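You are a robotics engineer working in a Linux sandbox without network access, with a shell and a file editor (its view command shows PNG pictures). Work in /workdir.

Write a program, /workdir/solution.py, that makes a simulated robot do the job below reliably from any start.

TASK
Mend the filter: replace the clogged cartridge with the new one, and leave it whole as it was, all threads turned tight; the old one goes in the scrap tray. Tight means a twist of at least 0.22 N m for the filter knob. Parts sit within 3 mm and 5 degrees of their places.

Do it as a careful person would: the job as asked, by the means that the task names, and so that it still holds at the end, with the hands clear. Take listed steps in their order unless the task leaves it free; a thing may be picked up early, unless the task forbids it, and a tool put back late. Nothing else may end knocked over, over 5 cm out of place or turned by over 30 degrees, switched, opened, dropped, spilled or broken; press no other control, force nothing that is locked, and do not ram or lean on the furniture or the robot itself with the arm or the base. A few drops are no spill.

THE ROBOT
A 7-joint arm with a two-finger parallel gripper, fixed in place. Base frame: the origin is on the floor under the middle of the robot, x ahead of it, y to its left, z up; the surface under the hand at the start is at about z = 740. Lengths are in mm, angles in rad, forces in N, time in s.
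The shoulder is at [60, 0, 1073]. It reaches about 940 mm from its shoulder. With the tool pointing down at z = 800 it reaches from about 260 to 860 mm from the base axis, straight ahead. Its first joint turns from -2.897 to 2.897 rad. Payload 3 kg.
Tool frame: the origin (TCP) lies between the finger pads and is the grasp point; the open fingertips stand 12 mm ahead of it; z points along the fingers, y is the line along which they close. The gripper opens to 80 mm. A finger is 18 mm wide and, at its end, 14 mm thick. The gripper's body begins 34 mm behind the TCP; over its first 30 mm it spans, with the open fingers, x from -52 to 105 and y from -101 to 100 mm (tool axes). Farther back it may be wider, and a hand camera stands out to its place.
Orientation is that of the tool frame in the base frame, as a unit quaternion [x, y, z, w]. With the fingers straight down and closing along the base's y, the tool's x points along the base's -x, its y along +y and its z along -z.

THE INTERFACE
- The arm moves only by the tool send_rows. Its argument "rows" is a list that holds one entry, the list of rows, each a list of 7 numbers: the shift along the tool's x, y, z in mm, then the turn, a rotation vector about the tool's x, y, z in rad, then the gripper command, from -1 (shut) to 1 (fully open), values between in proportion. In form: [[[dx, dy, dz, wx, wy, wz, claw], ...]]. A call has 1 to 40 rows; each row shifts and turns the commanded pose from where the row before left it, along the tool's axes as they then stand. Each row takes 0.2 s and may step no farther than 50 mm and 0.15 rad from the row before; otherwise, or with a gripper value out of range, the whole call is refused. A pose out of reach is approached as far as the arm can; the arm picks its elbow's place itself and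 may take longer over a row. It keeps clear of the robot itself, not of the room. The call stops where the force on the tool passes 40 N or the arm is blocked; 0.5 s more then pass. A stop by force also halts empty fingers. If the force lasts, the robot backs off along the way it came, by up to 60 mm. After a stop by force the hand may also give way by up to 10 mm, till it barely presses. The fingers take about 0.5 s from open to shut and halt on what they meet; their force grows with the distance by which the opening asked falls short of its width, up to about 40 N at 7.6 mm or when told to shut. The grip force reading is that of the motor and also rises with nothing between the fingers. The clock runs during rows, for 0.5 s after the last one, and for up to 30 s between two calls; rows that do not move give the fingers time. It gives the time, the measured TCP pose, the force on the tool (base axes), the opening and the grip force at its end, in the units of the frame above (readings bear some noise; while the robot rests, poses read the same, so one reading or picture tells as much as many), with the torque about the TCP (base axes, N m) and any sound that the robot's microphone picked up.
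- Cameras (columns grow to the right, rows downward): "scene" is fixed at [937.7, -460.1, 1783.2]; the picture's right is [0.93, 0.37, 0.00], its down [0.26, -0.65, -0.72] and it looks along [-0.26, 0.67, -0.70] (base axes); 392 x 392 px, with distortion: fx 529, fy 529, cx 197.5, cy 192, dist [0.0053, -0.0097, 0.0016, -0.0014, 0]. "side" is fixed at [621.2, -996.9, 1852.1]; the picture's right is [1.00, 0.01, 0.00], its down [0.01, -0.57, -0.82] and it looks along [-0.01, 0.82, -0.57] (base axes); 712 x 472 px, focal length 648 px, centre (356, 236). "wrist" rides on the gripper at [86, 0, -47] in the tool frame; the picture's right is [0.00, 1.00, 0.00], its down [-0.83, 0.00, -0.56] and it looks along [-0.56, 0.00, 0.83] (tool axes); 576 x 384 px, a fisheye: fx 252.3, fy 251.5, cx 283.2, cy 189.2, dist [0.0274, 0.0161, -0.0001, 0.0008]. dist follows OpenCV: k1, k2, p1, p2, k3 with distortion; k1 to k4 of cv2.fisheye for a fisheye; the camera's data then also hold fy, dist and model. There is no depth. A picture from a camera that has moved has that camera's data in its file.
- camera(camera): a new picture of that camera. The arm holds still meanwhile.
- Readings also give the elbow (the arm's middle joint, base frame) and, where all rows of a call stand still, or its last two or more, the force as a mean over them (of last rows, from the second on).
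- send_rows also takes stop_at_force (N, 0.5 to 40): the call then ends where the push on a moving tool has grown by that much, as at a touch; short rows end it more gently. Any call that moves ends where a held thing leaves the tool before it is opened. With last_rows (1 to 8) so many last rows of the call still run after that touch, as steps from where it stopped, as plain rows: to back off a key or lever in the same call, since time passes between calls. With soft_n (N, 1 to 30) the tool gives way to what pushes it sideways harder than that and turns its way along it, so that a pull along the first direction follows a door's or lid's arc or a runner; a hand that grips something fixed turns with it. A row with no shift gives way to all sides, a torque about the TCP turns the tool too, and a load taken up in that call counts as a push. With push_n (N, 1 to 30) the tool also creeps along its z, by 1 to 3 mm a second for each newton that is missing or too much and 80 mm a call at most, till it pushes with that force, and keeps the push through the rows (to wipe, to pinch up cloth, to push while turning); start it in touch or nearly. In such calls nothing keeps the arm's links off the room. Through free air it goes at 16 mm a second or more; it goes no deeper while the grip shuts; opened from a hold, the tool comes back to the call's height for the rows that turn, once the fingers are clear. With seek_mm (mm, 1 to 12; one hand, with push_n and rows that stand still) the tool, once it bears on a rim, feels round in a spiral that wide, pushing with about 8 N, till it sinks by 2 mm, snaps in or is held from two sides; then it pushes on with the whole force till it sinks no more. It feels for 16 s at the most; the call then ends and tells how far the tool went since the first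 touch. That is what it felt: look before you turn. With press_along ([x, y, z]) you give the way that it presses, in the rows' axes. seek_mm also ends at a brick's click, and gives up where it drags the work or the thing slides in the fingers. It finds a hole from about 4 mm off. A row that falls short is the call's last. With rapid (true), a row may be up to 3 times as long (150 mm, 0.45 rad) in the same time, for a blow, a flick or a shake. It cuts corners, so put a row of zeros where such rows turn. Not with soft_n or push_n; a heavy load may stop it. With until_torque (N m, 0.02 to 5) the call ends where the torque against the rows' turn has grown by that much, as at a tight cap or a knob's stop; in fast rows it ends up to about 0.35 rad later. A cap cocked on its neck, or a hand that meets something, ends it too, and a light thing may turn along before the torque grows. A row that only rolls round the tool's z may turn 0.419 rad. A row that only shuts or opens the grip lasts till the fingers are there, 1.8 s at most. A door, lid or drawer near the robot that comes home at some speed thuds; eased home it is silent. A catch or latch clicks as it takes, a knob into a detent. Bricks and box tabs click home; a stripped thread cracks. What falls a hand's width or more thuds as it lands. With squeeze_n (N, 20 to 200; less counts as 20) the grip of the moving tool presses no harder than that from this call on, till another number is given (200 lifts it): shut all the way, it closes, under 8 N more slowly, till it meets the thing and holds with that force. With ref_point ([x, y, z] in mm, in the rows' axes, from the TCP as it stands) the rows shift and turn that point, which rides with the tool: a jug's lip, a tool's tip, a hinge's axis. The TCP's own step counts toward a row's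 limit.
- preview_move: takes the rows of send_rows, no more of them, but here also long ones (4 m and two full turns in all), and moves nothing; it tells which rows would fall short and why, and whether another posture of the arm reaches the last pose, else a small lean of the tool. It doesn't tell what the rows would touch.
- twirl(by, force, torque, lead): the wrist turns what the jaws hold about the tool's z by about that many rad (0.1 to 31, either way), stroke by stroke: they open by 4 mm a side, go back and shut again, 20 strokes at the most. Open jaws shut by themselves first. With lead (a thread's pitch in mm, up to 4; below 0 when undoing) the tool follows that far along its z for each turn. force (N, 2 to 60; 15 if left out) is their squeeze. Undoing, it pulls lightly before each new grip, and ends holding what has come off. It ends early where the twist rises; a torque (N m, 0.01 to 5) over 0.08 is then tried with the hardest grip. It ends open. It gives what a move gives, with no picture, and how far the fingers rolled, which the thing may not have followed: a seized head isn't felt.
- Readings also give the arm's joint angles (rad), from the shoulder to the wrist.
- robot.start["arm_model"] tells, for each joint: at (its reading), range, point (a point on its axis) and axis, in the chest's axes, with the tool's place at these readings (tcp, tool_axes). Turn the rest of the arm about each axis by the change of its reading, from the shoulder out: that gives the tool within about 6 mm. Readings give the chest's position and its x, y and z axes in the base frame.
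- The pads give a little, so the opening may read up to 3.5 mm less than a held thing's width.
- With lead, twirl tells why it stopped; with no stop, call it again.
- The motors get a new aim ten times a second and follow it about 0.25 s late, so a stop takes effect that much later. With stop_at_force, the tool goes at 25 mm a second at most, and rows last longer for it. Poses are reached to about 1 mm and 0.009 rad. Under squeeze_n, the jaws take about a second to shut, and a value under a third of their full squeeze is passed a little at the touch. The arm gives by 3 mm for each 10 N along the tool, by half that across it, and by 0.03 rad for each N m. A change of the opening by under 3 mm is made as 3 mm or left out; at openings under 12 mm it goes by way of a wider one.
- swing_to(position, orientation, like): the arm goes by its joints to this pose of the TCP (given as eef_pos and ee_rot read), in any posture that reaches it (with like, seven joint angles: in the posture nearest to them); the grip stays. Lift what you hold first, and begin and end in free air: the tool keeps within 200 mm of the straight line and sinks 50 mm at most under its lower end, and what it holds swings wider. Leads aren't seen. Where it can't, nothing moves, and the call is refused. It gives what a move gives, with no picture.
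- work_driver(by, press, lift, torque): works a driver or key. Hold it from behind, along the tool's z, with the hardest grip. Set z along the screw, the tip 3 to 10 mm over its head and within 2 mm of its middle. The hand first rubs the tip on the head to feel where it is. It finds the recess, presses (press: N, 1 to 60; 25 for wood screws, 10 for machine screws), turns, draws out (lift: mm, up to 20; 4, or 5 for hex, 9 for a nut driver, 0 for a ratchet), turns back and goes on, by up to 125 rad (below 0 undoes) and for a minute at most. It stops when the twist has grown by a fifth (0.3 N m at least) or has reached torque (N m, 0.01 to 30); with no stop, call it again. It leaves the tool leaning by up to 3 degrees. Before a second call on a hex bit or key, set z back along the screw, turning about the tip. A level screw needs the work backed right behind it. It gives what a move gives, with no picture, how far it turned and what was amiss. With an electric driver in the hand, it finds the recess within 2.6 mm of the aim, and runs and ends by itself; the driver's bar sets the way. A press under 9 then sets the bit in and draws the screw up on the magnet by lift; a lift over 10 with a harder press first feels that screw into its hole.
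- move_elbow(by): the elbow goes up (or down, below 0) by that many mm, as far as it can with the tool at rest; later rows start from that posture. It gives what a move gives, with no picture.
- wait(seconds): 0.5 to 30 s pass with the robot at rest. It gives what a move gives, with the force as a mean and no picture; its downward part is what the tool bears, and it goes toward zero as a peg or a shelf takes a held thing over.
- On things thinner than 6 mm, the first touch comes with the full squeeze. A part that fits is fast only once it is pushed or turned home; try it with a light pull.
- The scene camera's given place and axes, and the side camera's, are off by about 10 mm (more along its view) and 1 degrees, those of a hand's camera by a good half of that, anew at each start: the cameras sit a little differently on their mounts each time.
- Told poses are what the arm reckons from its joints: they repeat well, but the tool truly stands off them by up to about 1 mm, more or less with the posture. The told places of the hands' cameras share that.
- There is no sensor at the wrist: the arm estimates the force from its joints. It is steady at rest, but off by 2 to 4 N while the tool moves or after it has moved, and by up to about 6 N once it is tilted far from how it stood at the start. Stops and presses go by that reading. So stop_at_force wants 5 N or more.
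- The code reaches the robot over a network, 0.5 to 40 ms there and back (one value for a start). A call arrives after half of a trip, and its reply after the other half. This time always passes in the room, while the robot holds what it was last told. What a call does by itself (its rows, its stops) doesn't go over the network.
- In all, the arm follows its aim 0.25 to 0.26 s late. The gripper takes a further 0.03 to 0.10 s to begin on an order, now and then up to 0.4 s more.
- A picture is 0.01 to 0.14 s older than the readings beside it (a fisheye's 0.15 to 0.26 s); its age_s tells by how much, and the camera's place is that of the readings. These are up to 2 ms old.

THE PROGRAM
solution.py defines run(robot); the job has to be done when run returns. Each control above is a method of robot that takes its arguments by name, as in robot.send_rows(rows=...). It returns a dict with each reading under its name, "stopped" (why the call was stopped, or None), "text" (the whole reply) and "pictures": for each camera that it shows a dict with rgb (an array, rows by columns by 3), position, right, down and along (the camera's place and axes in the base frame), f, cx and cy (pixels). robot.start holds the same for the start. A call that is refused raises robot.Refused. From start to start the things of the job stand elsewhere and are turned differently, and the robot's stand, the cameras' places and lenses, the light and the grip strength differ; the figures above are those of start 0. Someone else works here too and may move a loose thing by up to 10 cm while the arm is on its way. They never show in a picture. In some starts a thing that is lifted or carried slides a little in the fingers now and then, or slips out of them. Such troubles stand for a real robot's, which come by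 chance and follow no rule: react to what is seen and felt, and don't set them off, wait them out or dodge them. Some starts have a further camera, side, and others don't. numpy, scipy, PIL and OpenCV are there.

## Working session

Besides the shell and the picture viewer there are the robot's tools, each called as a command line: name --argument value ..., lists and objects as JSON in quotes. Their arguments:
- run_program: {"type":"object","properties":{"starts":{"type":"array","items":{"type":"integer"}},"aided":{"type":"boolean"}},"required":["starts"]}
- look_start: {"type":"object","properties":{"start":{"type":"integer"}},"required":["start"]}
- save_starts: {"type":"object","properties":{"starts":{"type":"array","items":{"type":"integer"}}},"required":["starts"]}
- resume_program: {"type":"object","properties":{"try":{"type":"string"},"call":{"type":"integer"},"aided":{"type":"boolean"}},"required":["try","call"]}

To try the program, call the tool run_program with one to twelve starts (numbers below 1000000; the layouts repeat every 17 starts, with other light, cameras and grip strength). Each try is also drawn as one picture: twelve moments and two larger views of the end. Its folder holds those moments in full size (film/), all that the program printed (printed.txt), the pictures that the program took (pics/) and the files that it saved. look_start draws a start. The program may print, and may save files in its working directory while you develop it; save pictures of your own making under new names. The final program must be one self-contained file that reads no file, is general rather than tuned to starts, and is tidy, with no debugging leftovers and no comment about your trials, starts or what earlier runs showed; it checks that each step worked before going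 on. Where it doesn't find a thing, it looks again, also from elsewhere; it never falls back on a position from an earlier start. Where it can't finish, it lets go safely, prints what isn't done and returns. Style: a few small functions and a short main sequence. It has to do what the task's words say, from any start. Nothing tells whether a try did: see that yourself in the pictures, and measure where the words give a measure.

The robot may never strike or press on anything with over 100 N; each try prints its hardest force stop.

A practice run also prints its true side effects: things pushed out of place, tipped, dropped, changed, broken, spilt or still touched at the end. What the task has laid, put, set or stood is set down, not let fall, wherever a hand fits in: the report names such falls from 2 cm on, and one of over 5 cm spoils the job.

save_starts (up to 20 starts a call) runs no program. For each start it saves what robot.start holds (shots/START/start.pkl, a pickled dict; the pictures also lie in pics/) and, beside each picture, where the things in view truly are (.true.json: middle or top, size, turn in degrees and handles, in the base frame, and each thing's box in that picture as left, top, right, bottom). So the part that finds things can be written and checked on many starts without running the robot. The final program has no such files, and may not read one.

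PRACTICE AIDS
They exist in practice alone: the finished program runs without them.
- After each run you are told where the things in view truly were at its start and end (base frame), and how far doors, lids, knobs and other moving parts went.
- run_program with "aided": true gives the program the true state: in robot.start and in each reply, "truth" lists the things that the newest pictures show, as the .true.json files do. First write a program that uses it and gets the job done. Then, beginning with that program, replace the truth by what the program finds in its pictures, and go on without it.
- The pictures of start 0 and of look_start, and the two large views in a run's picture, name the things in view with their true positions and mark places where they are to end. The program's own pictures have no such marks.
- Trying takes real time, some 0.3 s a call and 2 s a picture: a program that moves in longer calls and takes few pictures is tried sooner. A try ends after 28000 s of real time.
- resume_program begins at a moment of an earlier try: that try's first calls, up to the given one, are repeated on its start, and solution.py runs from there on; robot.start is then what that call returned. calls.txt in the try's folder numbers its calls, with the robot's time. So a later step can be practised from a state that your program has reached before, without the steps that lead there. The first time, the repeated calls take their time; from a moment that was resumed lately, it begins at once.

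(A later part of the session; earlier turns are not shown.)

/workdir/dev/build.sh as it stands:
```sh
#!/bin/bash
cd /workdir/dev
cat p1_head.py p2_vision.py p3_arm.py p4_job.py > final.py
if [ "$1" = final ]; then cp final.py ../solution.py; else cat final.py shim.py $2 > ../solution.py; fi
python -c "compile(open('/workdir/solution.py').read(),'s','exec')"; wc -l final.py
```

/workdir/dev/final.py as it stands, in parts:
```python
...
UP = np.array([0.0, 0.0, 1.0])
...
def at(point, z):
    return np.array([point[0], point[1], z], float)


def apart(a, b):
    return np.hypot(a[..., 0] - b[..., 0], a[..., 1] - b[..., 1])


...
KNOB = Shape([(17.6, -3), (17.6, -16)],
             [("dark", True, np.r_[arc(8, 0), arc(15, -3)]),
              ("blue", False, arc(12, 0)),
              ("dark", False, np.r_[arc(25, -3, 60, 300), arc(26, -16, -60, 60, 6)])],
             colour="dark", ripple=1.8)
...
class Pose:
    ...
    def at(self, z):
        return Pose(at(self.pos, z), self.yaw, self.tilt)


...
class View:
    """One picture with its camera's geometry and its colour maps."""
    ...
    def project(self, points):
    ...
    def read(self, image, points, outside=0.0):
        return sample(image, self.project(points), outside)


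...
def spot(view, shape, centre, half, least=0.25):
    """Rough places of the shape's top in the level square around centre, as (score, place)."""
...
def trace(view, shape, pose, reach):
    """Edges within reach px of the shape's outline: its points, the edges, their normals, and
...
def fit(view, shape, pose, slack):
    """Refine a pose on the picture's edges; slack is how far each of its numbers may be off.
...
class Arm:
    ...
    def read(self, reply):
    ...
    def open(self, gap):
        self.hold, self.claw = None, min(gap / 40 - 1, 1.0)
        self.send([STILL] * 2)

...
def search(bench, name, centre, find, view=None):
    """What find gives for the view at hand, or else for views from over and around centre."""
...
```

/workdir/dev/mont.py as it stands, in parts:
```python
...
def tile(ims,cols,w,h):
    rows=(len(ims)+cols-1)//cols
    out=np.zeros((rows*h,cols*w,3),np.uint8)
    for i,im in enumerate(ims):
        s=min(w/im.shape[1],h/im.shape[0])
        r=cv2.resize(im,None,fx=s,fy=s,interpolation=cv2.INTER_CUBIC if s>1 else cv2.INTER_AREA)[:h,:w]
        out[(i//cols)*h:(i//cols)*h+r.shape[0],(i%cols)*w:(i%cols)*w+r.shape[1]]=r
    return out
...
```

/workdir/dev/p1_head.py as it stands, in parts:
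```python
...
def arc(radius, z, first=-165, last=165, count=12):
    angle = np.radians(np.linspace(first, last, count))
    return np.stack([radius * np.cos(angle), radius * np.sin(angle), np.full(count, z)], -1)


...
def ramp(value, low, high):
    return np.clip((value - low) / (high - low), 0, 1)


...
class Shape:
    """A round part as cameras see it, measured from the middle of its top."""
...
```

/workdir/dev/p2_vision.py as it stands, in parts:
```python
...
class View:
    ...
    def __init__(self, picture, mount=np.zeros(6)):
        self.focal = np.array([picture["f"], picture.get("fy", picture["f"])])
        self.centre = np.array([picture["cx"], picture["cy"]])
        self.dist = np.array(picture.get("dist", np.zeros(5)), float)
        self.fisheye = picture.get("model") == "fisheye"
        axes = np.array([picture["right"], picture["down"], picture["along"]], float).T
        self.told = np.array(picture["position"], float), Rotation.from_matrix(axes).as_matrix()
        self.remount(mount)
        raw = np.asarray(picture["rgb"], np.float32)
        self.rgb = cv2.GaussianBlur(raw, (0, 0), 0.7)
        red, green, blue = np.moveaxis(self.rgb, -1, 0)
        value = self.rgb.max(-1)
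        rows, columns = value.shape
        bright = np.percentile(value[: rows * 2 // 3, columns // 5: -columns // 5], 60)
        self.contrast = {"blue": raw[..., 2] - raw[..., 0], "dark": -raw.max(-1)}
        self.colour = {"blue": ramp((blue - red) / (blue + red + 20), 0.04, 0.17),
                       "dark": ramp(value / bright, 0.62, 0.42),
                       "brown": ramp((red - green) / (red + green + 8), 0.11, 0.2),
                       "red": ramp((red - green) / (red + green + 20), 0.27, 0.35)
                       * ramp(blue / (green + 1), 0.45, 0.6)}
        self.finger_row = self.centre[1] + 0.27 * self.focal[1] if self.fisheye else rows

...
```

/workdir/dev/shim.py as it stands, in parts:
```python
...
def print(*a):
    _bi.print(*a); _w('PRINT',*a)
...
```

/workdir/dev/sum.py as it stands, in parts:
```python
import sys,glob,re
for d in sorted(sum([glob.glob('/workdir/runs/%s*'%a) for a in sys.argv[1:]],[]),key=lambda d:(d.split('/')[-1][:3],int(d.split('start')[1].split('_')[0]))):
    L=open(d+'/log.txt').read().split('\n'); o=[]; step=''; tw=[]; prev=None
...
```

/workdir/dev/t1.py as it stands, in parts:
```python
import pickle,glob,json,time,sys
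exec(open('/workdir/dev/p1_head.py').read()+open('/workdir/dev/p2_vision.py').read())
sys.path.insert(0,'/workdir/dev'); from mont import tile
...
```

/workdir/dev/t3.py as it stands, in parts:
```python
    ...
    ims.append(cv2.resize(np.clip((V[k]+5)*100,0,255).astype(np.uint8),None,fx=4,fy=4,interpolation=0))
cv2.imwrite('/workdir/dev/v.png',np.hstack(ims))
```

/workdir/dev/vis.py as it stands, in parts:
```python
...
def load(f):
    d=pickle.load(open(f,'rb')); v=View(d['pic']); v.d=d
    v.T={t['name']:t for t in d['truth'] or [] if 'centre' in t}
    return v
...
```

```bash
cd /workdir; python dev/sum.py 012 | uniq; for s in 1 2 14; do echo == $s; grep -m1 -B12 -A3 PRINT runs/012_start$s/log.txt | cut -c1-220; done; echo == 9;  grep -m1 -B8 -A3 PRINT runs/012_start9/log.txt | cut -c1-220; echo == 13;  grep -m1 -B16 -A14 PRINT runs/012_start13/log.txt | cut -c1-220
```

```text
012_start1 real 389 s, cpu 4 twists []
   take_knob:0.1,-6.1/-0.5 take_hous:0.4,-8.5/0.2 scrap_old:-0.1,-6.3/5.1
  PRINT fit new cartridge: there is no room for the hand with the new cartridge
  PRINT Not done: fit new cartridge, put housing on, put knob on, screw knob down, tighten knob
012_start2 real 436 s, cpu 5 twists []
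   take_knob:-0.0,-6.1/0.0 take_hous:0.6,-9.6/0.5 scrap_old:1.0,-7.6/-4.9 fit_new_c:-0.9,-6.1/15.5 put_housi:0.1,-8.7/0.2
  PRINT put knob on: the arm fell short of a pose (no stop)
  PRINT Not done: put knob on, screw knob down, tighten knob
012_start3 real 708 s, cpu 6 twists [0.18, 0.23, 0.26, 0.43, 0.45]
   take_knob:0.1,-5.2/-0.1 take_hous:0.7,-9.6/0.5 scrap_old:0.7,-6.7/4.7 fit_new_c:-4.8,-4.9/20.0 put_housi:0.2,-9.4/0.5 put_knob_:0.8,-5.6/0.0
012_start4 real 782 s, cpu 6 twists [-0.05, 0.27, 0.47, 0.55]
   take_knob:0.0,-6.1/-0.3 take_hous:0.8,-8.9/0.2 scrap_old:0.6,-7.0/5.3 fit_new_c:-5.1,-5.1/20.8 put_housi:0.9,-9.2/0.3 put_knob_:-0.2,-5.4/-0.1
012_start8 real 812 s, cpu 7 twists [0.23, 0.3, 0.19, 0.56, 0.66]
   take_knob:0.0,-6.1/-0.1 take_hous:0.1,-7.5/0.3 scrap_old:0.2,-6.7/5.8 fit_new_c:-4.5,-5.5/25.4 put_housi:0.3,-9.3/0.1 put_knob_:0.2,-6.8/-0.2
   #88 send 15r [ -74.9   -0.  -159.3] c-1.00  t329.4 [916.0, 78.2, 902.2] F [-2.0, -0.6, -1.9] Tz 0.07 gap 26.2 STOP stopped in row 5: the held thing left the tool
  PRINT fit new cartridge: the new cartridge slipped out of the fingers
012_start9 real 808 s, cpu 6 twists [0.21, 0.31, 0.17, 0.38, 0.36, 0.36, 0.42]
   take_knob:0.1,-6.1/-0.1 take_hous:0.2,-8.5/-0.2 scrap_old:0.3,-6.8/5.3 fit_new_c:0.9,-6.5/0.3 fit_new_c:-0.4,-6.0/0.0 put_housi:0.5,-8.1/-0.1 put_knob_:0.4,-5.8/0.1
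  PRINT fit new cartridge: there is no room for the hand with the new cartridge
012_start13 real 829 s, cpu 7 twists [0.25, 0.19, 0.23, 0.23, 0.44, 0.5]
   take_knob:-0.0,-6.0/0.1 take_hous:1.0,-8.9/-0.0 scrap_old:-0.5,-6.2/4.7 fit_new_c:1.1,-6.5/1.2 put_housi:-0.2,-9.0/0.5 put_knob_:-0.1,-5.6/0.1
  PRINT put knob on: the fingers missed the knob
012_start14 real 418 s, cpu 5 twists []
   take_knob:0.0,-6.1/-0.3 take_hous:0.4,-8.4/0.4 scrap_old:0.0,-6.8/-4.1
  PRINT fit new cartridge: the arm fell short of a pose (no stop)
  PRINT Not done: fit new cartridge, put housing on, put knob on, screw knob down, tighten knob
== 1
>> stand . [146.73 607.84 744.  ]
  #74 send 10r [  6.6   1.3 137.8] c-1.00  t302.0 [147.8, 608.5, 870.6] F [-0.7, -1.9, -1.4] Tz -0.01 gap 43.5  
  #75 send 15r [ 4.   1.  42.7] c-1.00 {'stop_at_force': 7} t305.4 [146.3, 608.5, 837.0] F [3.7, -1.0, 0.3] Tz -0.05 gap 43.5 STOP stopped in row 14: touch 
  #76 send 2r [0. 0. 0.] c0.65  t306.5 [146.3, 608.5, 837.0] F [3.7, -1.2, 0.0] Tz -0.06 gap 66.5  
  #77 send 6r [ -3.8  -0.1 -44.8] c0.65  t308.2 [147.0, 607.7, 881.2] F [1.6, -2.3, -0.9] Tz 0.0 gap 66.5  
>> fit_new_cartridge .
  #78 send 2r [0. 0. 0.] c0.65  t309.1 [146.9, 607.7, 881.3] F [1.6, -2.4, -1.1] Tz 0.0 gap 66.5  
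  #79 send 8r [ -12.    -0.  -126.1] c0.65  t311.3 [146.8, 608.8, 1008.4] F [-0.6, -2.5, -1.4] Tz -0.05 gap 66.5  
  #80 send 20r [ -52.3 -393.     1.1] c0.65  t315.8 [532.1, 488.1, 1007.1] F [1.9, -2.5, -1.1] Tz 0.08 gap 66.5  
  #81 camera wrist
     TRUE N[588.0, 543.0, 789.0] y37.0 t0 H[442.0, 279.0, 794.0] y-58.0 t0 K[334.0, 368.0, 751.0] y126.0 t0 O[145.0, 608.0, 793.0] y-12.0 t0
   = measure . NEW_CAP [587.89 542.9  838.  ] 200 -> [588.85 543.59 838.  ] 
PRINT fit new cartridge: there is no room for the hand with the new cartridge
>> free_hand .
  #82 send 2r [0. 0. 0.] c0.66  t316.9 [532.0, 488.1, 1007.1] F [1.7, -2.8, -1.1] Tz 0.09 gap 66.5  
>> fit_new_cartridge .
== 2
   = measure . KNOB [ 468.12 -556.52  762.  ] 200 -> [ 598.86 -691.68  762.  ] 
   = plan . knob [ 598.86 -691.68  756.  ] [0. 0. 0.] [..] -> Pose([ 598.9 -691.7  756. ] yaw-az 180 tilt -40) 
  #126 send 33r [ -27.5 -116.7   18. ] c0.48  t405.7 [598.1, -692.2, 1007.8] F [1.2, 1.5, -0.9] Tz -0.17 gap 58.7  
  #127 send 11r [-125.8   -1.1  150. ] c0.48  t408.4 [599.4, -691.6, 812.3] F [1.1, 0.8, 0.1] Tz -0.06 gap 58.7  
  #128 camera wrist
     TRUE N[610.0, -434.0, 813.0] y163.0 t0 H[610.0, -434.0, 818.0] y-90.0 t0 K[470.0, -559.0, 751.0] y69.0 t0 O[512.0, -148.0, 793.0] y-69.0 t0
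   = measure . KNOB [ 598.86 -691.68  762.  ] 200 -> None 
   = measure . KNOB [ 598.86 -691.68  900.  ] 200 -> None 
  #129 send 10r [ 125.5   -0.1 -150.2] c0.48  t411.0 [599.3, -690.6, 1008.0] F [1.2, -0.7, 0.5] Tz -0.13 gap 58.7  
  #130 send 33r [  2.3  64.3 -14.3] c0.48  t413.7 [577.1, -663.0, 1007.7] F [1.0, -1.0, -1.4] Tz 0.04 gap 58.7  out of reach, approached as far as the arm can: row 11 (row 11: the arm is stretched; short by 2.0 mm and 0.
  #131 send 23r [25.2 48.3  1.7] c0.48  t414.5 [576.2, -661.4, 1006.5] F [-0.3, -2.2, 0.4] Tz 0.13 gap 58.7  out of reach, approached as far as the arm can: row 1 (row 1: the arm is stretched; short by 2.0 mm and 0.087 r
  #132 send 23r [25.5 46.8  0.6] c0.48  t415.3 [576.1, -659.6, 1006.5] F [2.0, -1.9, 0.9] Tz 0.06 gap 58.7  out of reach, approached as far as the arm can: row 1 (row 1: the arm is stretched; short by 2.0 mm and 0.087 ra
PRINT put knob on: the arm fell short of a pose (no stop)
>> free_hand .
  #133 send 2r [0. 0. 0.] c0.50  t416.2 [575.7, -659.8, 1007.0] F [1.7, -1.7, 0.9] Tz 0.06 gap 58.7  
>> put_knob_on .
== 14
  #77 send 6r [  3.2   0.  -44.9] c0.65  t309.8 [102.4, 563.8, 880.9] F [-1.6, 0.3, 1.3] Tz -0.13 gap 66.1  
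>> fit_new_cartridge .
  #78 send 2r [0. 0. 0.] c0.65  t310.7 [102.4, 563.8, 880.9] F [-1.9, 0.4, 1.2] Tz -0.15 gap 66.1  
  #79 send 8r [   9.2    0.  -126.8] c0.65  t312.9 [101.8, 564.0, 1008.6] F [-0.8, 1.0, -0.3] Tz -0.17 gap 66.1  
  #80 send 20r [-194.3 -361.3   -5.7] c0.65  t317.4 [511.8, 630.9, 1010.0] F [-2.2, 1.0, -0.7] Tz 0.05 gap 66.1  
  #81 camera wrist
     TRUE N[550.0, 683.0, 789.0] y-31.0 t0 H[373.0, 418.0, 794.0] y-8.0 t0 K[510.0, 470.0, 751.0] y155.0 t0 O[100.0, 565.0, 793.0] y23.0 t0
   = measure . NEW_CAP [549.11 681.42 838.  ] 200 -> [550.34 682.83 838.  ] 
   = plan . new cartridge [550.34 682.83 832.  ] [0. 0. 0.] [..] -> Pose([550.3 682.8 832. ] yaw-az 130 tilt -25) 
  #82 send 24r [-24.2 -46.    1.3] c0.65  t318.7 [516.3, 636.0, 1008.5] F [-2.3, -0.5, -0.3] Tz -0.21 gap 66.1  out of reach, approached as far as the arm can: row 3 (row 3: the arm is stretched; short by 3.0 mm and 0.05
  #83 send 22r [-16.9 -45.8  -0.2] c0.65  t319.5 [514.5, 635.9, 1008.8] F [-2.4, 0.3, -1.2] Tz -0.08 gap 66.1  out of reach, approached as far as the arm can: row 1 (row 1: the arm is stretched; short by 4.0 mm and 0.087
  #84 send 22r [-15.9 -47.4   0.3] c0.65  t320.4 [514.1, 635.4, 1009.3] F [-0.9, 0.1, 0.2] Tz -0.13 gap 66.1  out of reach, approached as far as the arm can: row 1 (row 1: the arm is stretched; short by 4.0 mm and 0.087 
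PRINT fit new cartridge: the arm fell short of a pose (no stop)
>> free_hand .
  #85 send 2r [0. 0. 0.] c0.65  t321.3 [514.3, 635.3, 1009.2] F [-0.8, 0.2, 0.3] Tz -0.11 gap 66.1  
>> fit_new_cartridge .
== 9
     TRUE N[490.0, 289.0, 789.0] y-33.0 t0 H[684.0, 36.0, 794.0] y-69.0 t0 K[570.0, 125.0, 751.0] y121.0 t0 O[426.0, 453.0, 793.0] y-22.0 t0 T[422.0, 449.0, 752.0] y-65.0 t0
   = measure . NEW_CAP [490.85 289.24 838.  ] 200 -> [490.91 289.39 838.  ] 
  #84 send 4r [ 0.4 -0.6 22.5] c0.65  t310.1 [490.4, 289.6, 865.7] F [0.0, -1.7, -0.4] Tz -0.08 gap 65.8  
  #85 send 12r [-0.3 -0.5 33.7] c0.65 {'stop_at_force': 7} t313.1 [491.0, 289.4, 831.9] F [-1.0, 0.1, 1.6] Tz 0.08 gap 65.8  
>> grasp . new cartridge
  #86 send 2r [0. 0. 0.] c-1.00 {'squeeze_n': 35} t314.2 [491.0, 289.4, 831.9] F [-0.6, 0.0, 1.7] Tz 0.07 gap 42.8  
  #87 send 15r [   1.2   -0.  -176.1] c-1.00  t317.7 [489.8, 288.9, 1008.4] F [0.4, 0.4, -1.8] Tz -0.1 gap 42.8  
>> put_on_rod .
PRINT fit new cartridge: there is no room for the hand with the new cartridge
>> free_hand .
>> park .
   = free_spot . new cartridge -> [708.9 156.8 740. ] 
== 13
  #126 send 4r [-5.2  6.2  0.4] c0.48  t398.2 [641.0, 215.7, 1008.1] F [-1.5, -2.5, -2.0] Tz 0.01 gap 58.9  
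  #127 send 6r [-0.1  0.2 58.1] c0.48  t399.9 [641.3, 216.0, 949.6] F [-0.4, -0.5, -0.2] Tz 0.02 gap 58.9  
  #128 camera wrist
     TRUE N[739.0, 264.0, 813.0] y-174.0 t0 H[739.0, 265.0, 818.0] y-45.0 t0 K[588.0, 149.0, 751.0] y124.0 t0 O[502.0, 343.0, 793.0] y-29.0 t0 T[500.0, 340.0, 752.0] y-38.0 t0
   = measure . KNOB [641.14 215.94 900.  ] 200 -> [649.83 227.97 900.  ] 
   = plan . knob [649.83 227.97 894.  ] [0. 0. 0.] [..] -> Pose([649.8 228.  894. ] yaw-az 0 tilt 0) 
  #129 send 5r [ -0.   -0.  -58.4] c0.48  t401.6 [641.0, 215.7, 1007.6] F [-0.2, -1.8, -2.0] Tz -0.07 gap 58.9  
  #130 send 4r [-12.6   8.4  -0.4] c0.48  t402.9 [650.1, 228.6, 1008.6] F [-1.0, 0.0, -3.0] Tz 0.04 gap 58.9  
  #131 send 6r [ 0.5 -0.5 58.6] c0.48  t404.6 [649.5, 227.4, 950.7] F [0.1, -1.9, -1.0] Tz 0.0 gap 58.9  
  #132 camera wrist
     TRUE N[739.0, 264.0, 813.0] y-174.0 t0 H[739.0, 265.0, 818.0] y-45.0 t0 K[588.0, 149.0, 751.0] y124.0 t0 O[502.0, 343.0, 793.0] y-29.0 t0 T[500.0, 340.0, 752.0] y-38.0 t0
   = measure . KNOB [649.83 227.97 900.  ] 200 -> [652.12 231.11 900.  ] 
  #133 send 4r [-3.8  2.5 22.7] c0.48  t406.1 [652.2, 231.0, 927.6] F [-1.0, -1.4, 0.3] Tz -0.01 gap 58.9  
  #134 send 12r [ 0.   0.1 33.6] c0.48 {'stop_at_force': 7} t409.0 [652.4, 230.8, 893.5] F [-2.1, -2.7, -1.3] Tz 0.08 gap 58.9  
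>> grasp . knob
  #135 send 2r [0. 0. 0.] c-1.00 {'squeeze_n': 35} t410.3 [652.4, 230.7, 893.5] F [-2.2, -2.5, -0.9] Tz 0.08 gap 0.0  
PRINT put knob on: the fingers missed the knob
>> free_hand .
  #136 send 2r [0. 0. 0.] c0.50  t411.6 [652.4, 230.7, 893.5] F [-2.2, -2.8, -0.9] Tz 0.08 gap 59.8  
  #137 send 7r [   0.2    0.  -114.5] c0.50  t413.5 [651.7, 231.4, 1008.2] F [0.8, -0.6, -2.0] Tz 0.0 gap 59.8  
>> put_knob_on .
  #138 send 2r [0. 0. 0.] c0.48  t414.4 [651.7, 231.3, 1008.1] F [1.1, -0.7, -2.1] Tz 0.0 gap 59.8  
  #139 send 4r [-0.3 -0.3  0.1] c0.48  t415.7 [652.1, 230.6, 1008.1] F [-0.9, -1.0, -1.0] Tz -0.02 gap 59.8  
  #140 camera wrist
     TRUE N[739.0, 264.0, 813.0] y-174.0 t0 H[739.0, 265.0, 818.0] y-45.0 t0 K[588.0, 149.0, 751.0] y124.0 t0 O[502.0, 343.0, 793.0] y-29.0 t0 T[500.0, 340.0, 752.0] y-38.0 t0
   = measure . KNOB [652.12 231.11 900.  ] 200 -> None 
   = measure . KNOB [652.12 231.11 762.  ] 200 -> None 
  #141 send 10r [169.8  -0.1 -39.7] c0.48  t418.5 [493.9, 168.8, 1047.0] F [-0.4, -1.7, -1.3] Tz -0.01 gap 59.8  
  #142 camera wrist
     TRUE N[739.0, 264.0, 813.0] y-174.0 t0 H[739.0, 265.0, 818.0] y-45.0 t0 K[588.0, 149.0, 751.0] y124.0 t0 O[502.0, 343.0, 793.0] y-29.0 t0 T[500.0, 340.0, 752.0] y-38.0 t0
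   = measure . KNOB [652.12 231.11 900.  ] 200 -> [466.33 267.12 900.  ] 
```

```bash
cd /workdir; grep -A14 ">> put_knob_on" runs/012_start2/log.txt | head -12 | cut -c1-150;  grep -A14 ">> put_knob_on" runs/012_start13/log.txt | head -12| cut -c1-150; cat >> dev/t1.py <<'EOF'
EOF
cat > dev/t0.py <<'EOF'
import pickle,glob,json,time,sys
exec(open('/workdir/dev/final.py').read())
sys.path.insert(0,'/workdir/dev'); from mont import tile
np.set_printoptions(precision=1,suppress=True,linewidth=200)
def ld(f):
    d=pickle.load(open(f if f.startswith('/') else '/workdir/runs/'+f,'rb')); v=View(d['pic'],d.get('mount',np.zeros(6)) if d['pic'].get('model')=='fisheye' else np.zeros(6)); v.d=d
    v.T={t['name']:np.array(t['centre']) for t in d['truth'] or [] if 'centre' in t}; v.TT={t['name']:t for t in d['truth'] or [] if 'centre' in t}; return v
def save(ims,cols=3,sc=1): cv2.imwrite('/workdir/dev/v.png',tile(ims,cols,int(576*sc),int(384*sc)))
def bgr(v): return np.ascontiguousarray(v.d['pic']['rgb'][:,:,::-1])
def grey(m): return np.repeat((m*255).astype(np.uint8)[...,None],3,2)
EOF
python - <<'EOF'
exec(open('/workdir/dev/t0.py').read())
import re
ims=[]
for s in (2,13,3,4,8,9):
    L=open(f'/workdir/runs/012_start{s}/log.txt').read().split('>> put_knob_on')[1]
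    n=int(re.search(r'#(\d+) camera',L).group(1)); v=ld(f'012_start{s}/c{n:03d}.pkl'); K=at(v.T['filter knob'],762)
    o=[]
    for sc,r in spot(v,KNOB,K,200):
        pose,sh=fit(v,KNOB,r,(5,5,1,0,0)); o.append('%.2f/%.2f/%.0f/%.0f'%(sc,sh,apart(pose,K),pose[2]-762))
    print(s,n,o)
    if s in(2,13,3): ims+= [bgr(v),grey(v.colour['dark'])]
save(ims[::2]+ims[1::2])
EOF
```

```text
>> put_knob_on .
  #118 send 2r [0. 0. 0.] c0.48  t388.3 [609.2, -434.3, 937.6] F [1.6, -1.3, -1.0] Tz -0.1 gap 58.7  
  #119 send 6r [  0.2   0.  -70.4] c0.48  t390.0 [608.6, -433.7, 1007.8] F [-0.2, -0.6, -0.5] Tz -0.12 gap 58.7  
  #120 send 11r [   9.2 -186.2   -0.2] c0.48  t392.7 [470.1, -559.1, 1008.2] F [2.9, -0.3, -0.8] Tz -0.02 gap 58.7  
  #121 camera wrist
     TRUE N[610.0, -434.0, 813.0] y163.0 t0 H[610.0, -434.0, 818.0] y-90.0 t0 K[470.0, -559.0, 751.0] y69.0 t0 O[512.0, -148.0, 793.0] y-69.0 t0
   = measure . KNOB [ 469.7 -558.9  762. ] 200 -> [ 468.12 -556.52  762.  ] 
   = plan . knob [ 468.12 -556.52  756.  ] [0. 0. 0.] [..] -> Pose([ 468.1 -556.5  756. ] yaw-az 0 tilt 0) 
  #122 send 11r [  2.9  -0.  196.2] c0.48  t395.6 [468.4, -556.7, 812.3] F [1.5, -1.4, -1.2] Tz -0.01 gap 58.7  
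  #123 camera wrist
     TRUE N[610.0, -434.0, 813.0] y163.0 t0 H[610.0, -434.0, 818.0] y-90.0 t0 K[470.0, -559.0, 751.0] y69.0 t0 O[512.0, -148.0, 793.0] y-69.0 t0 T[508
   = measure . KNOB [ 468.12 -556.52  762.  ] 200 -> None 
>> put_knob_on .
  #118 send 2r [0. 0. 0.] c0.48  t387.1 [738.6, 265.5, 936.8] F [-1.8, -1.1, 1.0] Tz -0.12 gap 58.9  
  #119 send 6r [ -0.1   0.1 -71.2] c0.48  t388.8 [738.2, 265.2, 1007.9] F [0.9, -2.4, -1.5] Tz -0.05 gap 58.9  
  #120 send 11r [179.4 -60.9  -0.2] c0.48  t391.5 [588.5, 149.5, 1008.2] F [-0.3, -1.9, -1.0] Tz 0.02 gap 58.9  
  #121 camera wrist
     TRUE N[739.0, 264.0, 813.0] y-174.0 t0 H[739.0, 265.0, 818.0] y-45.0 t0 K[588.0, 149.0, 751.0] y124.0 t0 O[502.0, 343.0, 793.0] y-29.0 t0 T[500.0
   = measure . KNOB [588.02 149.57 762.  ] 200 -> None 
   = measure . KNOB [588.02 149.57 900.  ] 200 -> [638.3  208.35 900.  ] 
   = plan . knob [638.3  208.35 894.  ] [0. 0. 0.] [..] -> Pose([638.3 208.4 894. ] yaw-az 0 tilt 0) 
  #122 send 6r [-65.   41.5   0.1] c0.48  t393.5 [638.3, 208.6, 1008.1] F [-0.9, -2.9, -1.1] Tz 0.03 gap 58.9  
  #123 send 6r [ 0.  -0.2 58.1] c0.48  t395.2 [638.5, 208.3, 949.4] F [-0.1, -1.8, -2.0] Tz 0.04 gap 58.9  
  #124 camera wrist
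2 121 ['0.92/0.86/3/0', '0.57/0.90/186/-0', '0.42/0.51/165/1', '0.39/0.44/232/0']
13 121 ['0.92/0.69/14/39', '0.59/0.67/167/72', '0.51/0.51/217/-2', '0.45/0.57/231/22']
3 123 ['0.95/0.93/3/-1', '0.36/0.18/147/-1', '0.36/0.39/198/2', '0.30/0.26/204/0']
4 127 ['0.95/1.00/1/-6', '0.37/0.51/158/4', '0.37/0.46/194/-0', '0.30/0.32/173/44']
8 136 ['0.94/0.76/8/17', '0.42/0.61/152/12', '0.34/0.25/153/0', '0.34/0.39/200/1']
9 136 ['0.95/1.00/0/-2', '0.42/0.58/154/8', '0.32/0.64/191/-0', '0.31/0.33/141/34']
```

View /workdir/dev/v.png

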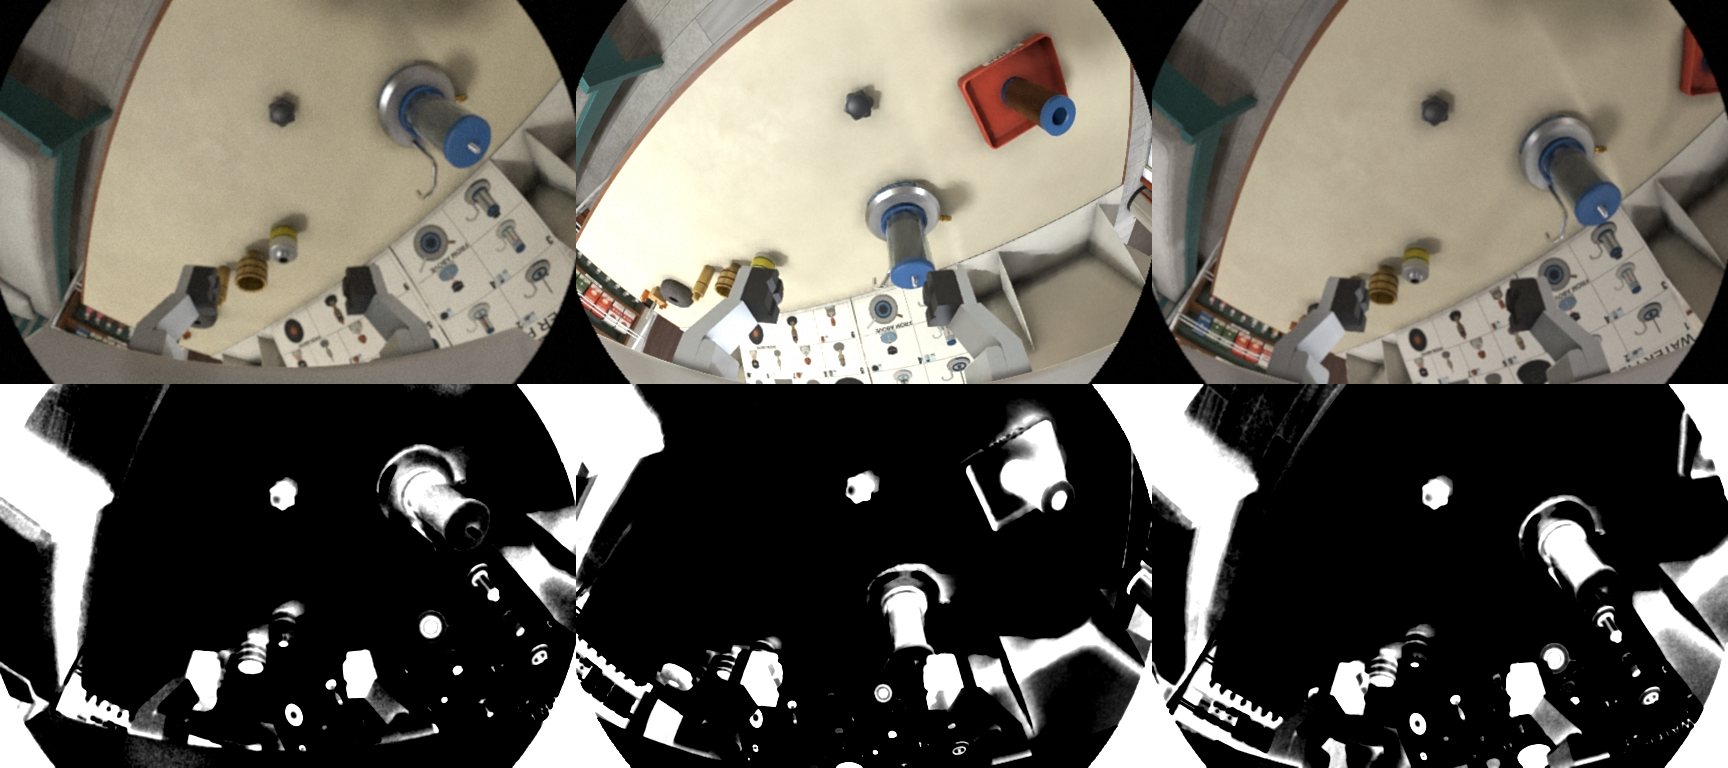

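```bash
cd /workdir; cat > dev/t4.py <<'EOF'
exec(open('/workdir/dev/t0.py').read())
ims=[];KV=[]
for d in sorted(glob.glob('/workdir/runs/01[12]_*')):
    for f in sorted(glob.glob(d+'/c*.pkl')):
        D=pickle.load(open(f,'rb'))
        if D['pic'].get('model')!='fisheye': continue
        k=[t for t in D['truth'] if t['name']=='filter knob' and 'centre' in t]
        if not k: continue
        K=np.array(k[0]['centre'])
        if K[2]<760 and apart(K,D['p'])<15: KV.append(('near' if D['p'][2]<850 else 'far',f))
        elif D['gap']<40 and np.linalg.norm(K-D['p'])<15: KV.append(('hand',f))
pickle.dump(KV,open('/workdir/dev/KV.pkl','wb'))
for kind in('near','hand'):
  for k,f in [x for x in KV if x[0]==kind][::1 if kind=='near' else 3][:8]:
    v=ld(f); c=v.project(v.T['filter knob']).astype(int); im=bgr(v)[c[1]-70:c[1]+70,c[0]-90:c[0]+90]
    im=cv2.resize((255*(im/255.)**0.7).astype(np.uint8),None,fx=2.5,fy=2.5,interpolation=cv2.INTER_CUBIC); cv2.putText(im,f[18:],(3,14),0,0.5,(0,0,255),1); ims.append(im)
cv2.imwrite('/workdir/dev/v.png',tile(ims,4,450,350))
EOF
python dev/t4.py
```

```text
(no output)
```

View /workdir/dev/v.png

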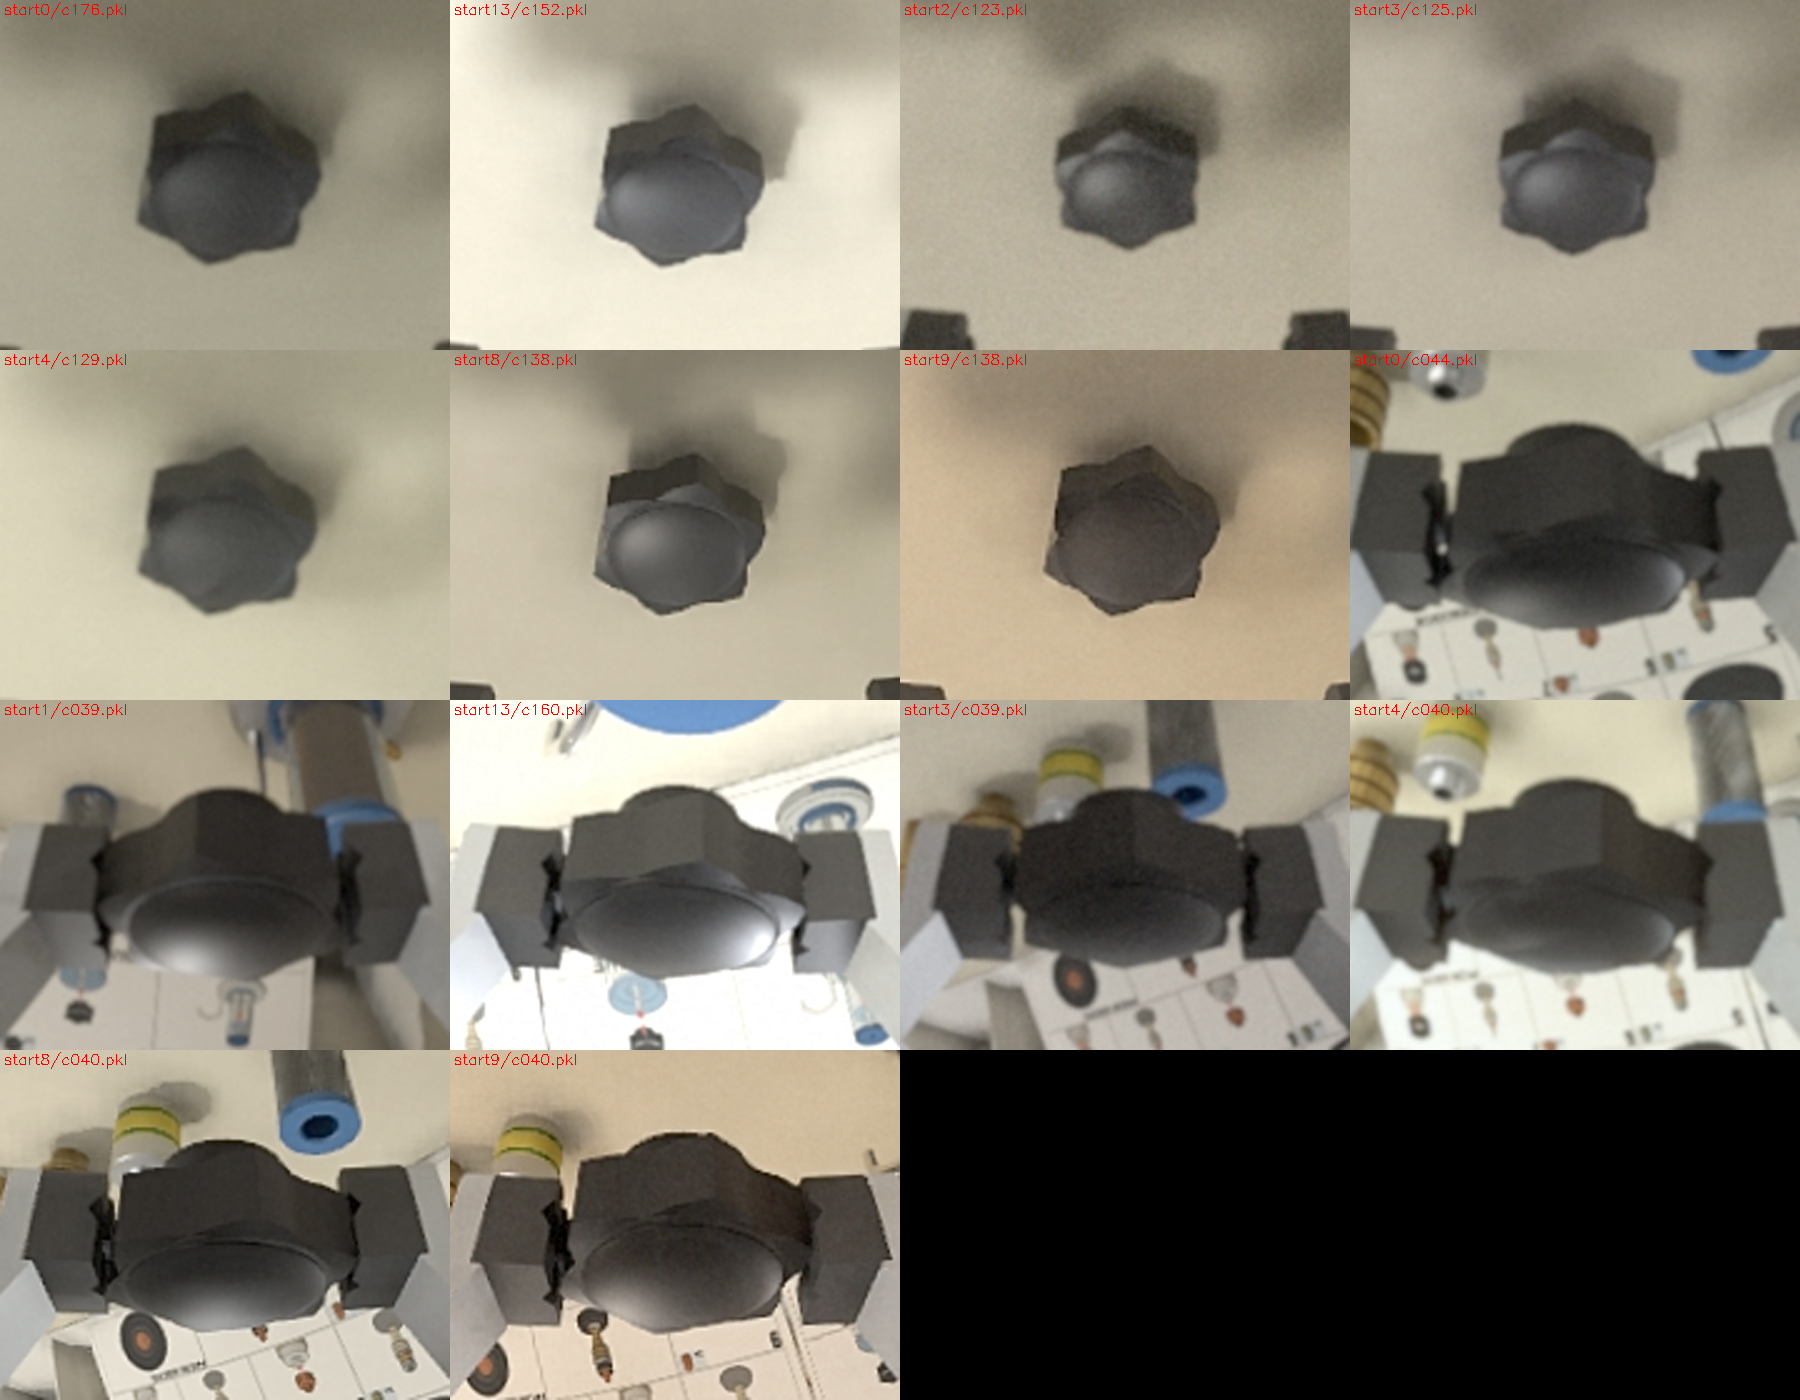

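```bash
cd /workdir; cat > dev/ed.py <<'EOF'
H='/workdir/dev/p1_head.py'; V='/workdir/dev/p2_vision.py'; A='/workdir/dev/p3_arm.py'; J='/workdir/dev/p4_job.py'; S='/workdir/dev/shim.py'
def sub(f,a,b):
    p=open(f).read(); assert p.count(a)==1,(f,a,p.count(a)); open(f,'w').write(p.replace(a,b))
def between(f,a,b,new):
    p=open(f).read(); assert p.count(a)==1,(f,a,p.count(a)); i=p.index(a); j=p.index(b,i+1) if b else len(p); open(f,'w').write(p[:i]+new+p[j:])
EOF
python - <<'EOF'
exec(open('/workdir/dev/ed.py').read())
sub(V,'''        self.contrast = {"blue": raw[..., 2] - raw[..., 0], "dark": -raw.max(-1)}''','''        self.contrast = {"blue": raw[..., 2] - raw[..., 0],
                         "dark": -60 * np.log(np.clip(raw.mean(-1) / bright, 0.12, 0.55))}''')
sub(V,'''"dark": ramp(value / bright, 0.62, 0.42),''','''"dark": ramp(value / bright, 0.62, 0.42),
                       "black": ramp(value / bright, 0.56, 0.36)
                       * ramp((value - self.rgb.min(-1)) / bright, 0.16, 0.1),''')
EOF
dev/build.sh; cat > dev/t5.py <<'EOF'
exec(open('/workdir/dev/t0.py').read())
KV=pickle.load(open('/workdir/dev/KV.pkl','rb'))
K2=Shape(KNOB.profile,[("black",True,np.r_[arc(8,0),arc(15,-3),arc(16,-10,-60,60)]),("blue",False,arc(12,0)),("black",False,np.r_[arc(25,-3,60,300),arc(26,-16,-60,60,6)])],colour='dark',ripple=1.8)
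for kind in ('far','near'):
  for k,f in KV:
    if k!=kind: continue
    v=ld(f); K=at(v.T['filter knob'],762); o=[]
    for sh_ in (KNOB,K2):
      for sc,r in spot(v,sh_,K+[1,1,0],200)[:2]:
        pose,sh=fit(v,sh_,r,(5,5,0,0,0)); o.append('%.2f/%.2f/%s'%(sc,sh,((pose[:3]-K)@v.d['R'])[:2] if apart(pose,K)<20 else 'x'))
      o.append('|')
    print(kind,f[18:],*o)
EOF
python dev/t5.py; head -5 runs/012_start3/calls.txt; sed -n 36,42p runs/012_start3/calls.txt | cut -c1-150; grep -n "come off" runs/012_start3/log.txt | cut -c1-100
```

```text
951 final.py
far start0/c173.pkl 0.93/0.99/[ 2.5 -0.6] 0.59/0.21/x | 0.82/0.99/[ 2.5 -0.6] 0.54/0.28/x |
far start13/c121.pkl 0.91/1.00/[0.2 0.5] 0.59/0.60/x | 0.82/1.00/[0.2 0.5] 0.54/0.50/x |
far start2/c121.pkl 0.91/1.00/[3.  0.3] 0.57/0.40/x | 0.82/1.00/[3.  0.3] 0.53/0.46/x |
far start2/c125.pkl 0.91/1.00/[2.9 0.2] 0.56/0.31/x | 0.81/1.00/[2.9 0.2] 0.52/0.31/x |
far start3/c123.pkl 0.95/1.00/[ 2.3 -0.3] 0.36/0.00/x | 0.84/1.00/[ 2.3 -0.3] 0.47/0.38/x |
far start4/c127.pkl 0.96/1.00/[ 0.4 -0.2] 0.37/0.24/x | 0.83/1.00/[ 0.4 -0.2] 0.51/0.40/x |
far start8/c136.pkl 0.93/1.00/[0.6 0.2] 0.42/0.39/x | 0.85/1.00/[0.5 0.2] 0.50/0.39/x |
far start9/c136.pkl 0.96/1.00/[0.3 0.3] 0.42/0.38/x | 0.79/1.00/[0.3 0.3] 0.47/0.47/x |
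near start0/c176.pkl 1.00/0.99/[-0.1 -0.3] 0.83/0.00/x | 0.98/0.97/[-0.1 -0.3] 0.64/0.00/x |
near start13/c152.pkl 0.95/1.00/[-2.  -0.1] 0.89/0.22/x | 0.96/1.00/[-2.  -0.1] 0.67/0.00/x |
near start2/c123.pkl 0.86/0.08/x 0.86/0.97/[0.3 0.2] | 0.81/0.94/[0.2 0.2] 0.72/0.08/x |
near start3/c125.pkl 0.86/0.94/[ 0.9 -0.3] 0.84/0.06/x | 0.85/0.93/[ 0.6 -0.4] 0.68/0.04/x |
near start4/c129.pkl 1.00/0.99/[-1.  -0.6] 0.82/0.04/x | 0.99/0.97/[-1.  -0.6] 0.63/0.00/x |
near start8/c138.pkl 0.90/0.97/[-1.9 -0.1] 0.83/0.07/x | 0.87/0.97/[-1.9 -0.1] 0.68/0.07/x |
near start9/c138.pkl 1.00/1.00/[-1.   0.2] 0.87/0.07/x | 0.96/1.00/[-1.   0.2] 0.71/0.04/x |
1 0.9 s send_rows
2 0.9 s camera
3 1.0 s camera
4 4.9 s send_rows
5 4.9 s camera
36 225.2 s send_rows
37 227.9 s send_rows
38 236.2 s send_rows
39 236.2 s camera
40 239.5 s send_rows
41 243.0 s send_rows
42 244.1 s send_rows
58:  #35 twir {'force': 30, 'by': -25, 'lead': -1.0} t224.3 [774.1, 158.9, 899.8] F [-0.6, -1.7, -1.
```

```bash
cd /workdir; python - <<'EOF'
exec(open('/workdir/dev/ed.py').read())
sub(V,'''
                       "black": ramp(value / bright, 0.56, 0.36)
                       * ramp((value - self.rgb.min(-1)) / bright, 0.16, 0.1),''','')
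EOF
dev/build.sh; cat > dev/t5.py <<'EOF'
exec(open('/workdir/dev/t0.py').read())
KV=pickle.load(open('/workdir/dev/KV.pkl','rb'))
ims=[]
for k,f in KV:
    if k!='hand': continue
    v=ld(f); top=v.d['p']+6*UP; o=[]
    for r in (10,11,12):
        N=Shape([(r,-17),(r,-22)],[],'dark',(19,-16,0))
        pose,sh=fit(v,N,top,(0.3,0.3,4,0,0)); o.append('%.2f/%s'%(sh,(pose[:3]-top)@v.d['R']))
    N=Shape([(11,-17),(11,-22)],[],'dark',(19,-16,0)); pose,sh=fit(v,N,top,(0.3,0.3,4,0,0))
    tr=trace(v,N,pose,3); print(f[18:],*o,tr[3],(v.T['filter knob']+11*UP-top)@v.d['R'])
    c=v.project(top).astype(int); x0,y0=c[0]-90,c[1]-90
    im=cv2.resize(bgr(v)[y0:y0+140,x0:x0+180],None,fx=2.5,fy=2.5)
    for p in v.project(tr[0]+pose[:3]): cv2.circle(im,tuple(((p-[x0,y0]+.5)*2.5).astype(int)),1,(0,0,255))
    ims.append(im)
cv2.imwrite('/workdir/dev/v.png',tile(ims[::3],4,450,350))
EOF
python dev/t5.py
```

```text
949 final.py
start0/c044.pkl 0.00/[0. 0. 0.] 0.00/[0. 0. 0.] 0.00/[0. 0. 0.] 0 [-0.3  0.6 -1.9]
start0/c183.pkl 0.00/[0. 0. 0.] 0.00/[0. 0. 0.] 0.00/[0. 0. 0.] 0 [ 0.3  1.  -0.7]
start0/c185.pkl 0.00/[0. 0. 0.] 0.00/[0. 0. 0.] 0.00/[0. 0. 0.] 0 [ 0.4  1.  -1.2]
start1/c039.pkl 0.00/[0. 0. 0.] 0.00/[0. 0. 0.] 0.00/[0. 0. 0.] 0 [-0.6 -0.1  1.4]
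start13/c039.pkl 0.00/[0. 0. 0.] 0.00/[0. 0. 0.] 0.00/[0. 0. 0.] 0 [0.2 0.6 2.2]
start13/c158.pkl 0.00/[0. 0. 0.] 0.00/[0. 0. 0.] 0.00/[0. 0. 0.] 0 [ 2.1 -0.5 -0.5]
start13/c160.pkl 0.00/[0. 0. 0.] 0.00/[0. 0. 0.] 0.00/[0. 0. 0.] 0 [ 2.2 -0.2  0. ]
start14/c040.pkl 0.00/[0. 0. 0.] 0.00/[0. 0. 0.] 0.00/[0. 0. 0.] 0 [-0.2 -0.2 -1.2]
start2/c039.pkl 0.00/[0. 0. 0.] 0.00/[0. 0. 0.] 0.00/[0. 0. 0.] 0 [ 0.2  0.  -0.2]
start3/c039.pkl 0.00/[0. 0. 0.] 0.00/[0. 0. 0.] 0.92/[ 0.   0.  -0.9] 0 [-0.4  0.2  1.3]
start3/c131.pkl 0.00/[0. 0. 0.] 0.00/[0. 0. 0.] 1.00/[-0.1  0.3 -1.4] 0 [-0.7 -0.1 -0.1]
start3/c133.pkl 0.00/[0. 0. 0.] 0.00/[0. 0. 0.] 1.00/[-0.   0.1 -1.7] 0 [-0.3  0.5  0.4]
start4/c040.pkl 0.00/[0. 0. 0.] 0.00/[0. 0. 0.] 0.93/[ 0.  -0.3 -1. ] 0 [0.3 0.1 0.9]
start4/c135.pkl 0.00/[0. 0. 0.] 0.00/[0. 0. 0.] 1.00/[ 0.1 -0.4 -0.8] 0 [0.4 0.5 1. ]
start4/c137.pkl 0.00/[0. 0. 0.] 0.00/[0. 0. 0.] 0.93/[ 0.2 -0.6 -1.1] 0 [1.  0.4 0.2]
start8/c040.pkl 0.00/[0. 0. 0.] 0.00/[0. 0. 0.] 0.00/[0. 0. 0.] 0 [ 0.9 -0.1 -0.3]
start8/c144.pkl 0.00/[0. 0. 0.] 0.00/[0. 0. 0.] 0.00/[0. 0. 0.] 0 [ 2.3  0.8 -0.4]
start8/c146.pkl 0.00/[0. 0. 0.] 0.00/[0. 0. 0.] 0.00/[0. 0. 0.] 0 [ 2.7  0.1 -0.7]
start9/c040.pkl 0.00/[0. 0. 0.] 0.00/[0. 0. 0.] 0.00/[0. 0. 0.] 0 [-0.2  0.2  1.4]
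start9/c145.pkl 0.00/[0. 0. 0.] 0.00/[0. 0. 0.] 0.00/[0. 0. 0.] 0 [ 2.5 -0.2 -0. ]
start9/c147.pkl 0.00/[0. 0. 0.] 0.00/[0. 0. 0.] 0.00/[0. 0. 0.] 0 [ 1.9 -0.4 -0.1]
```

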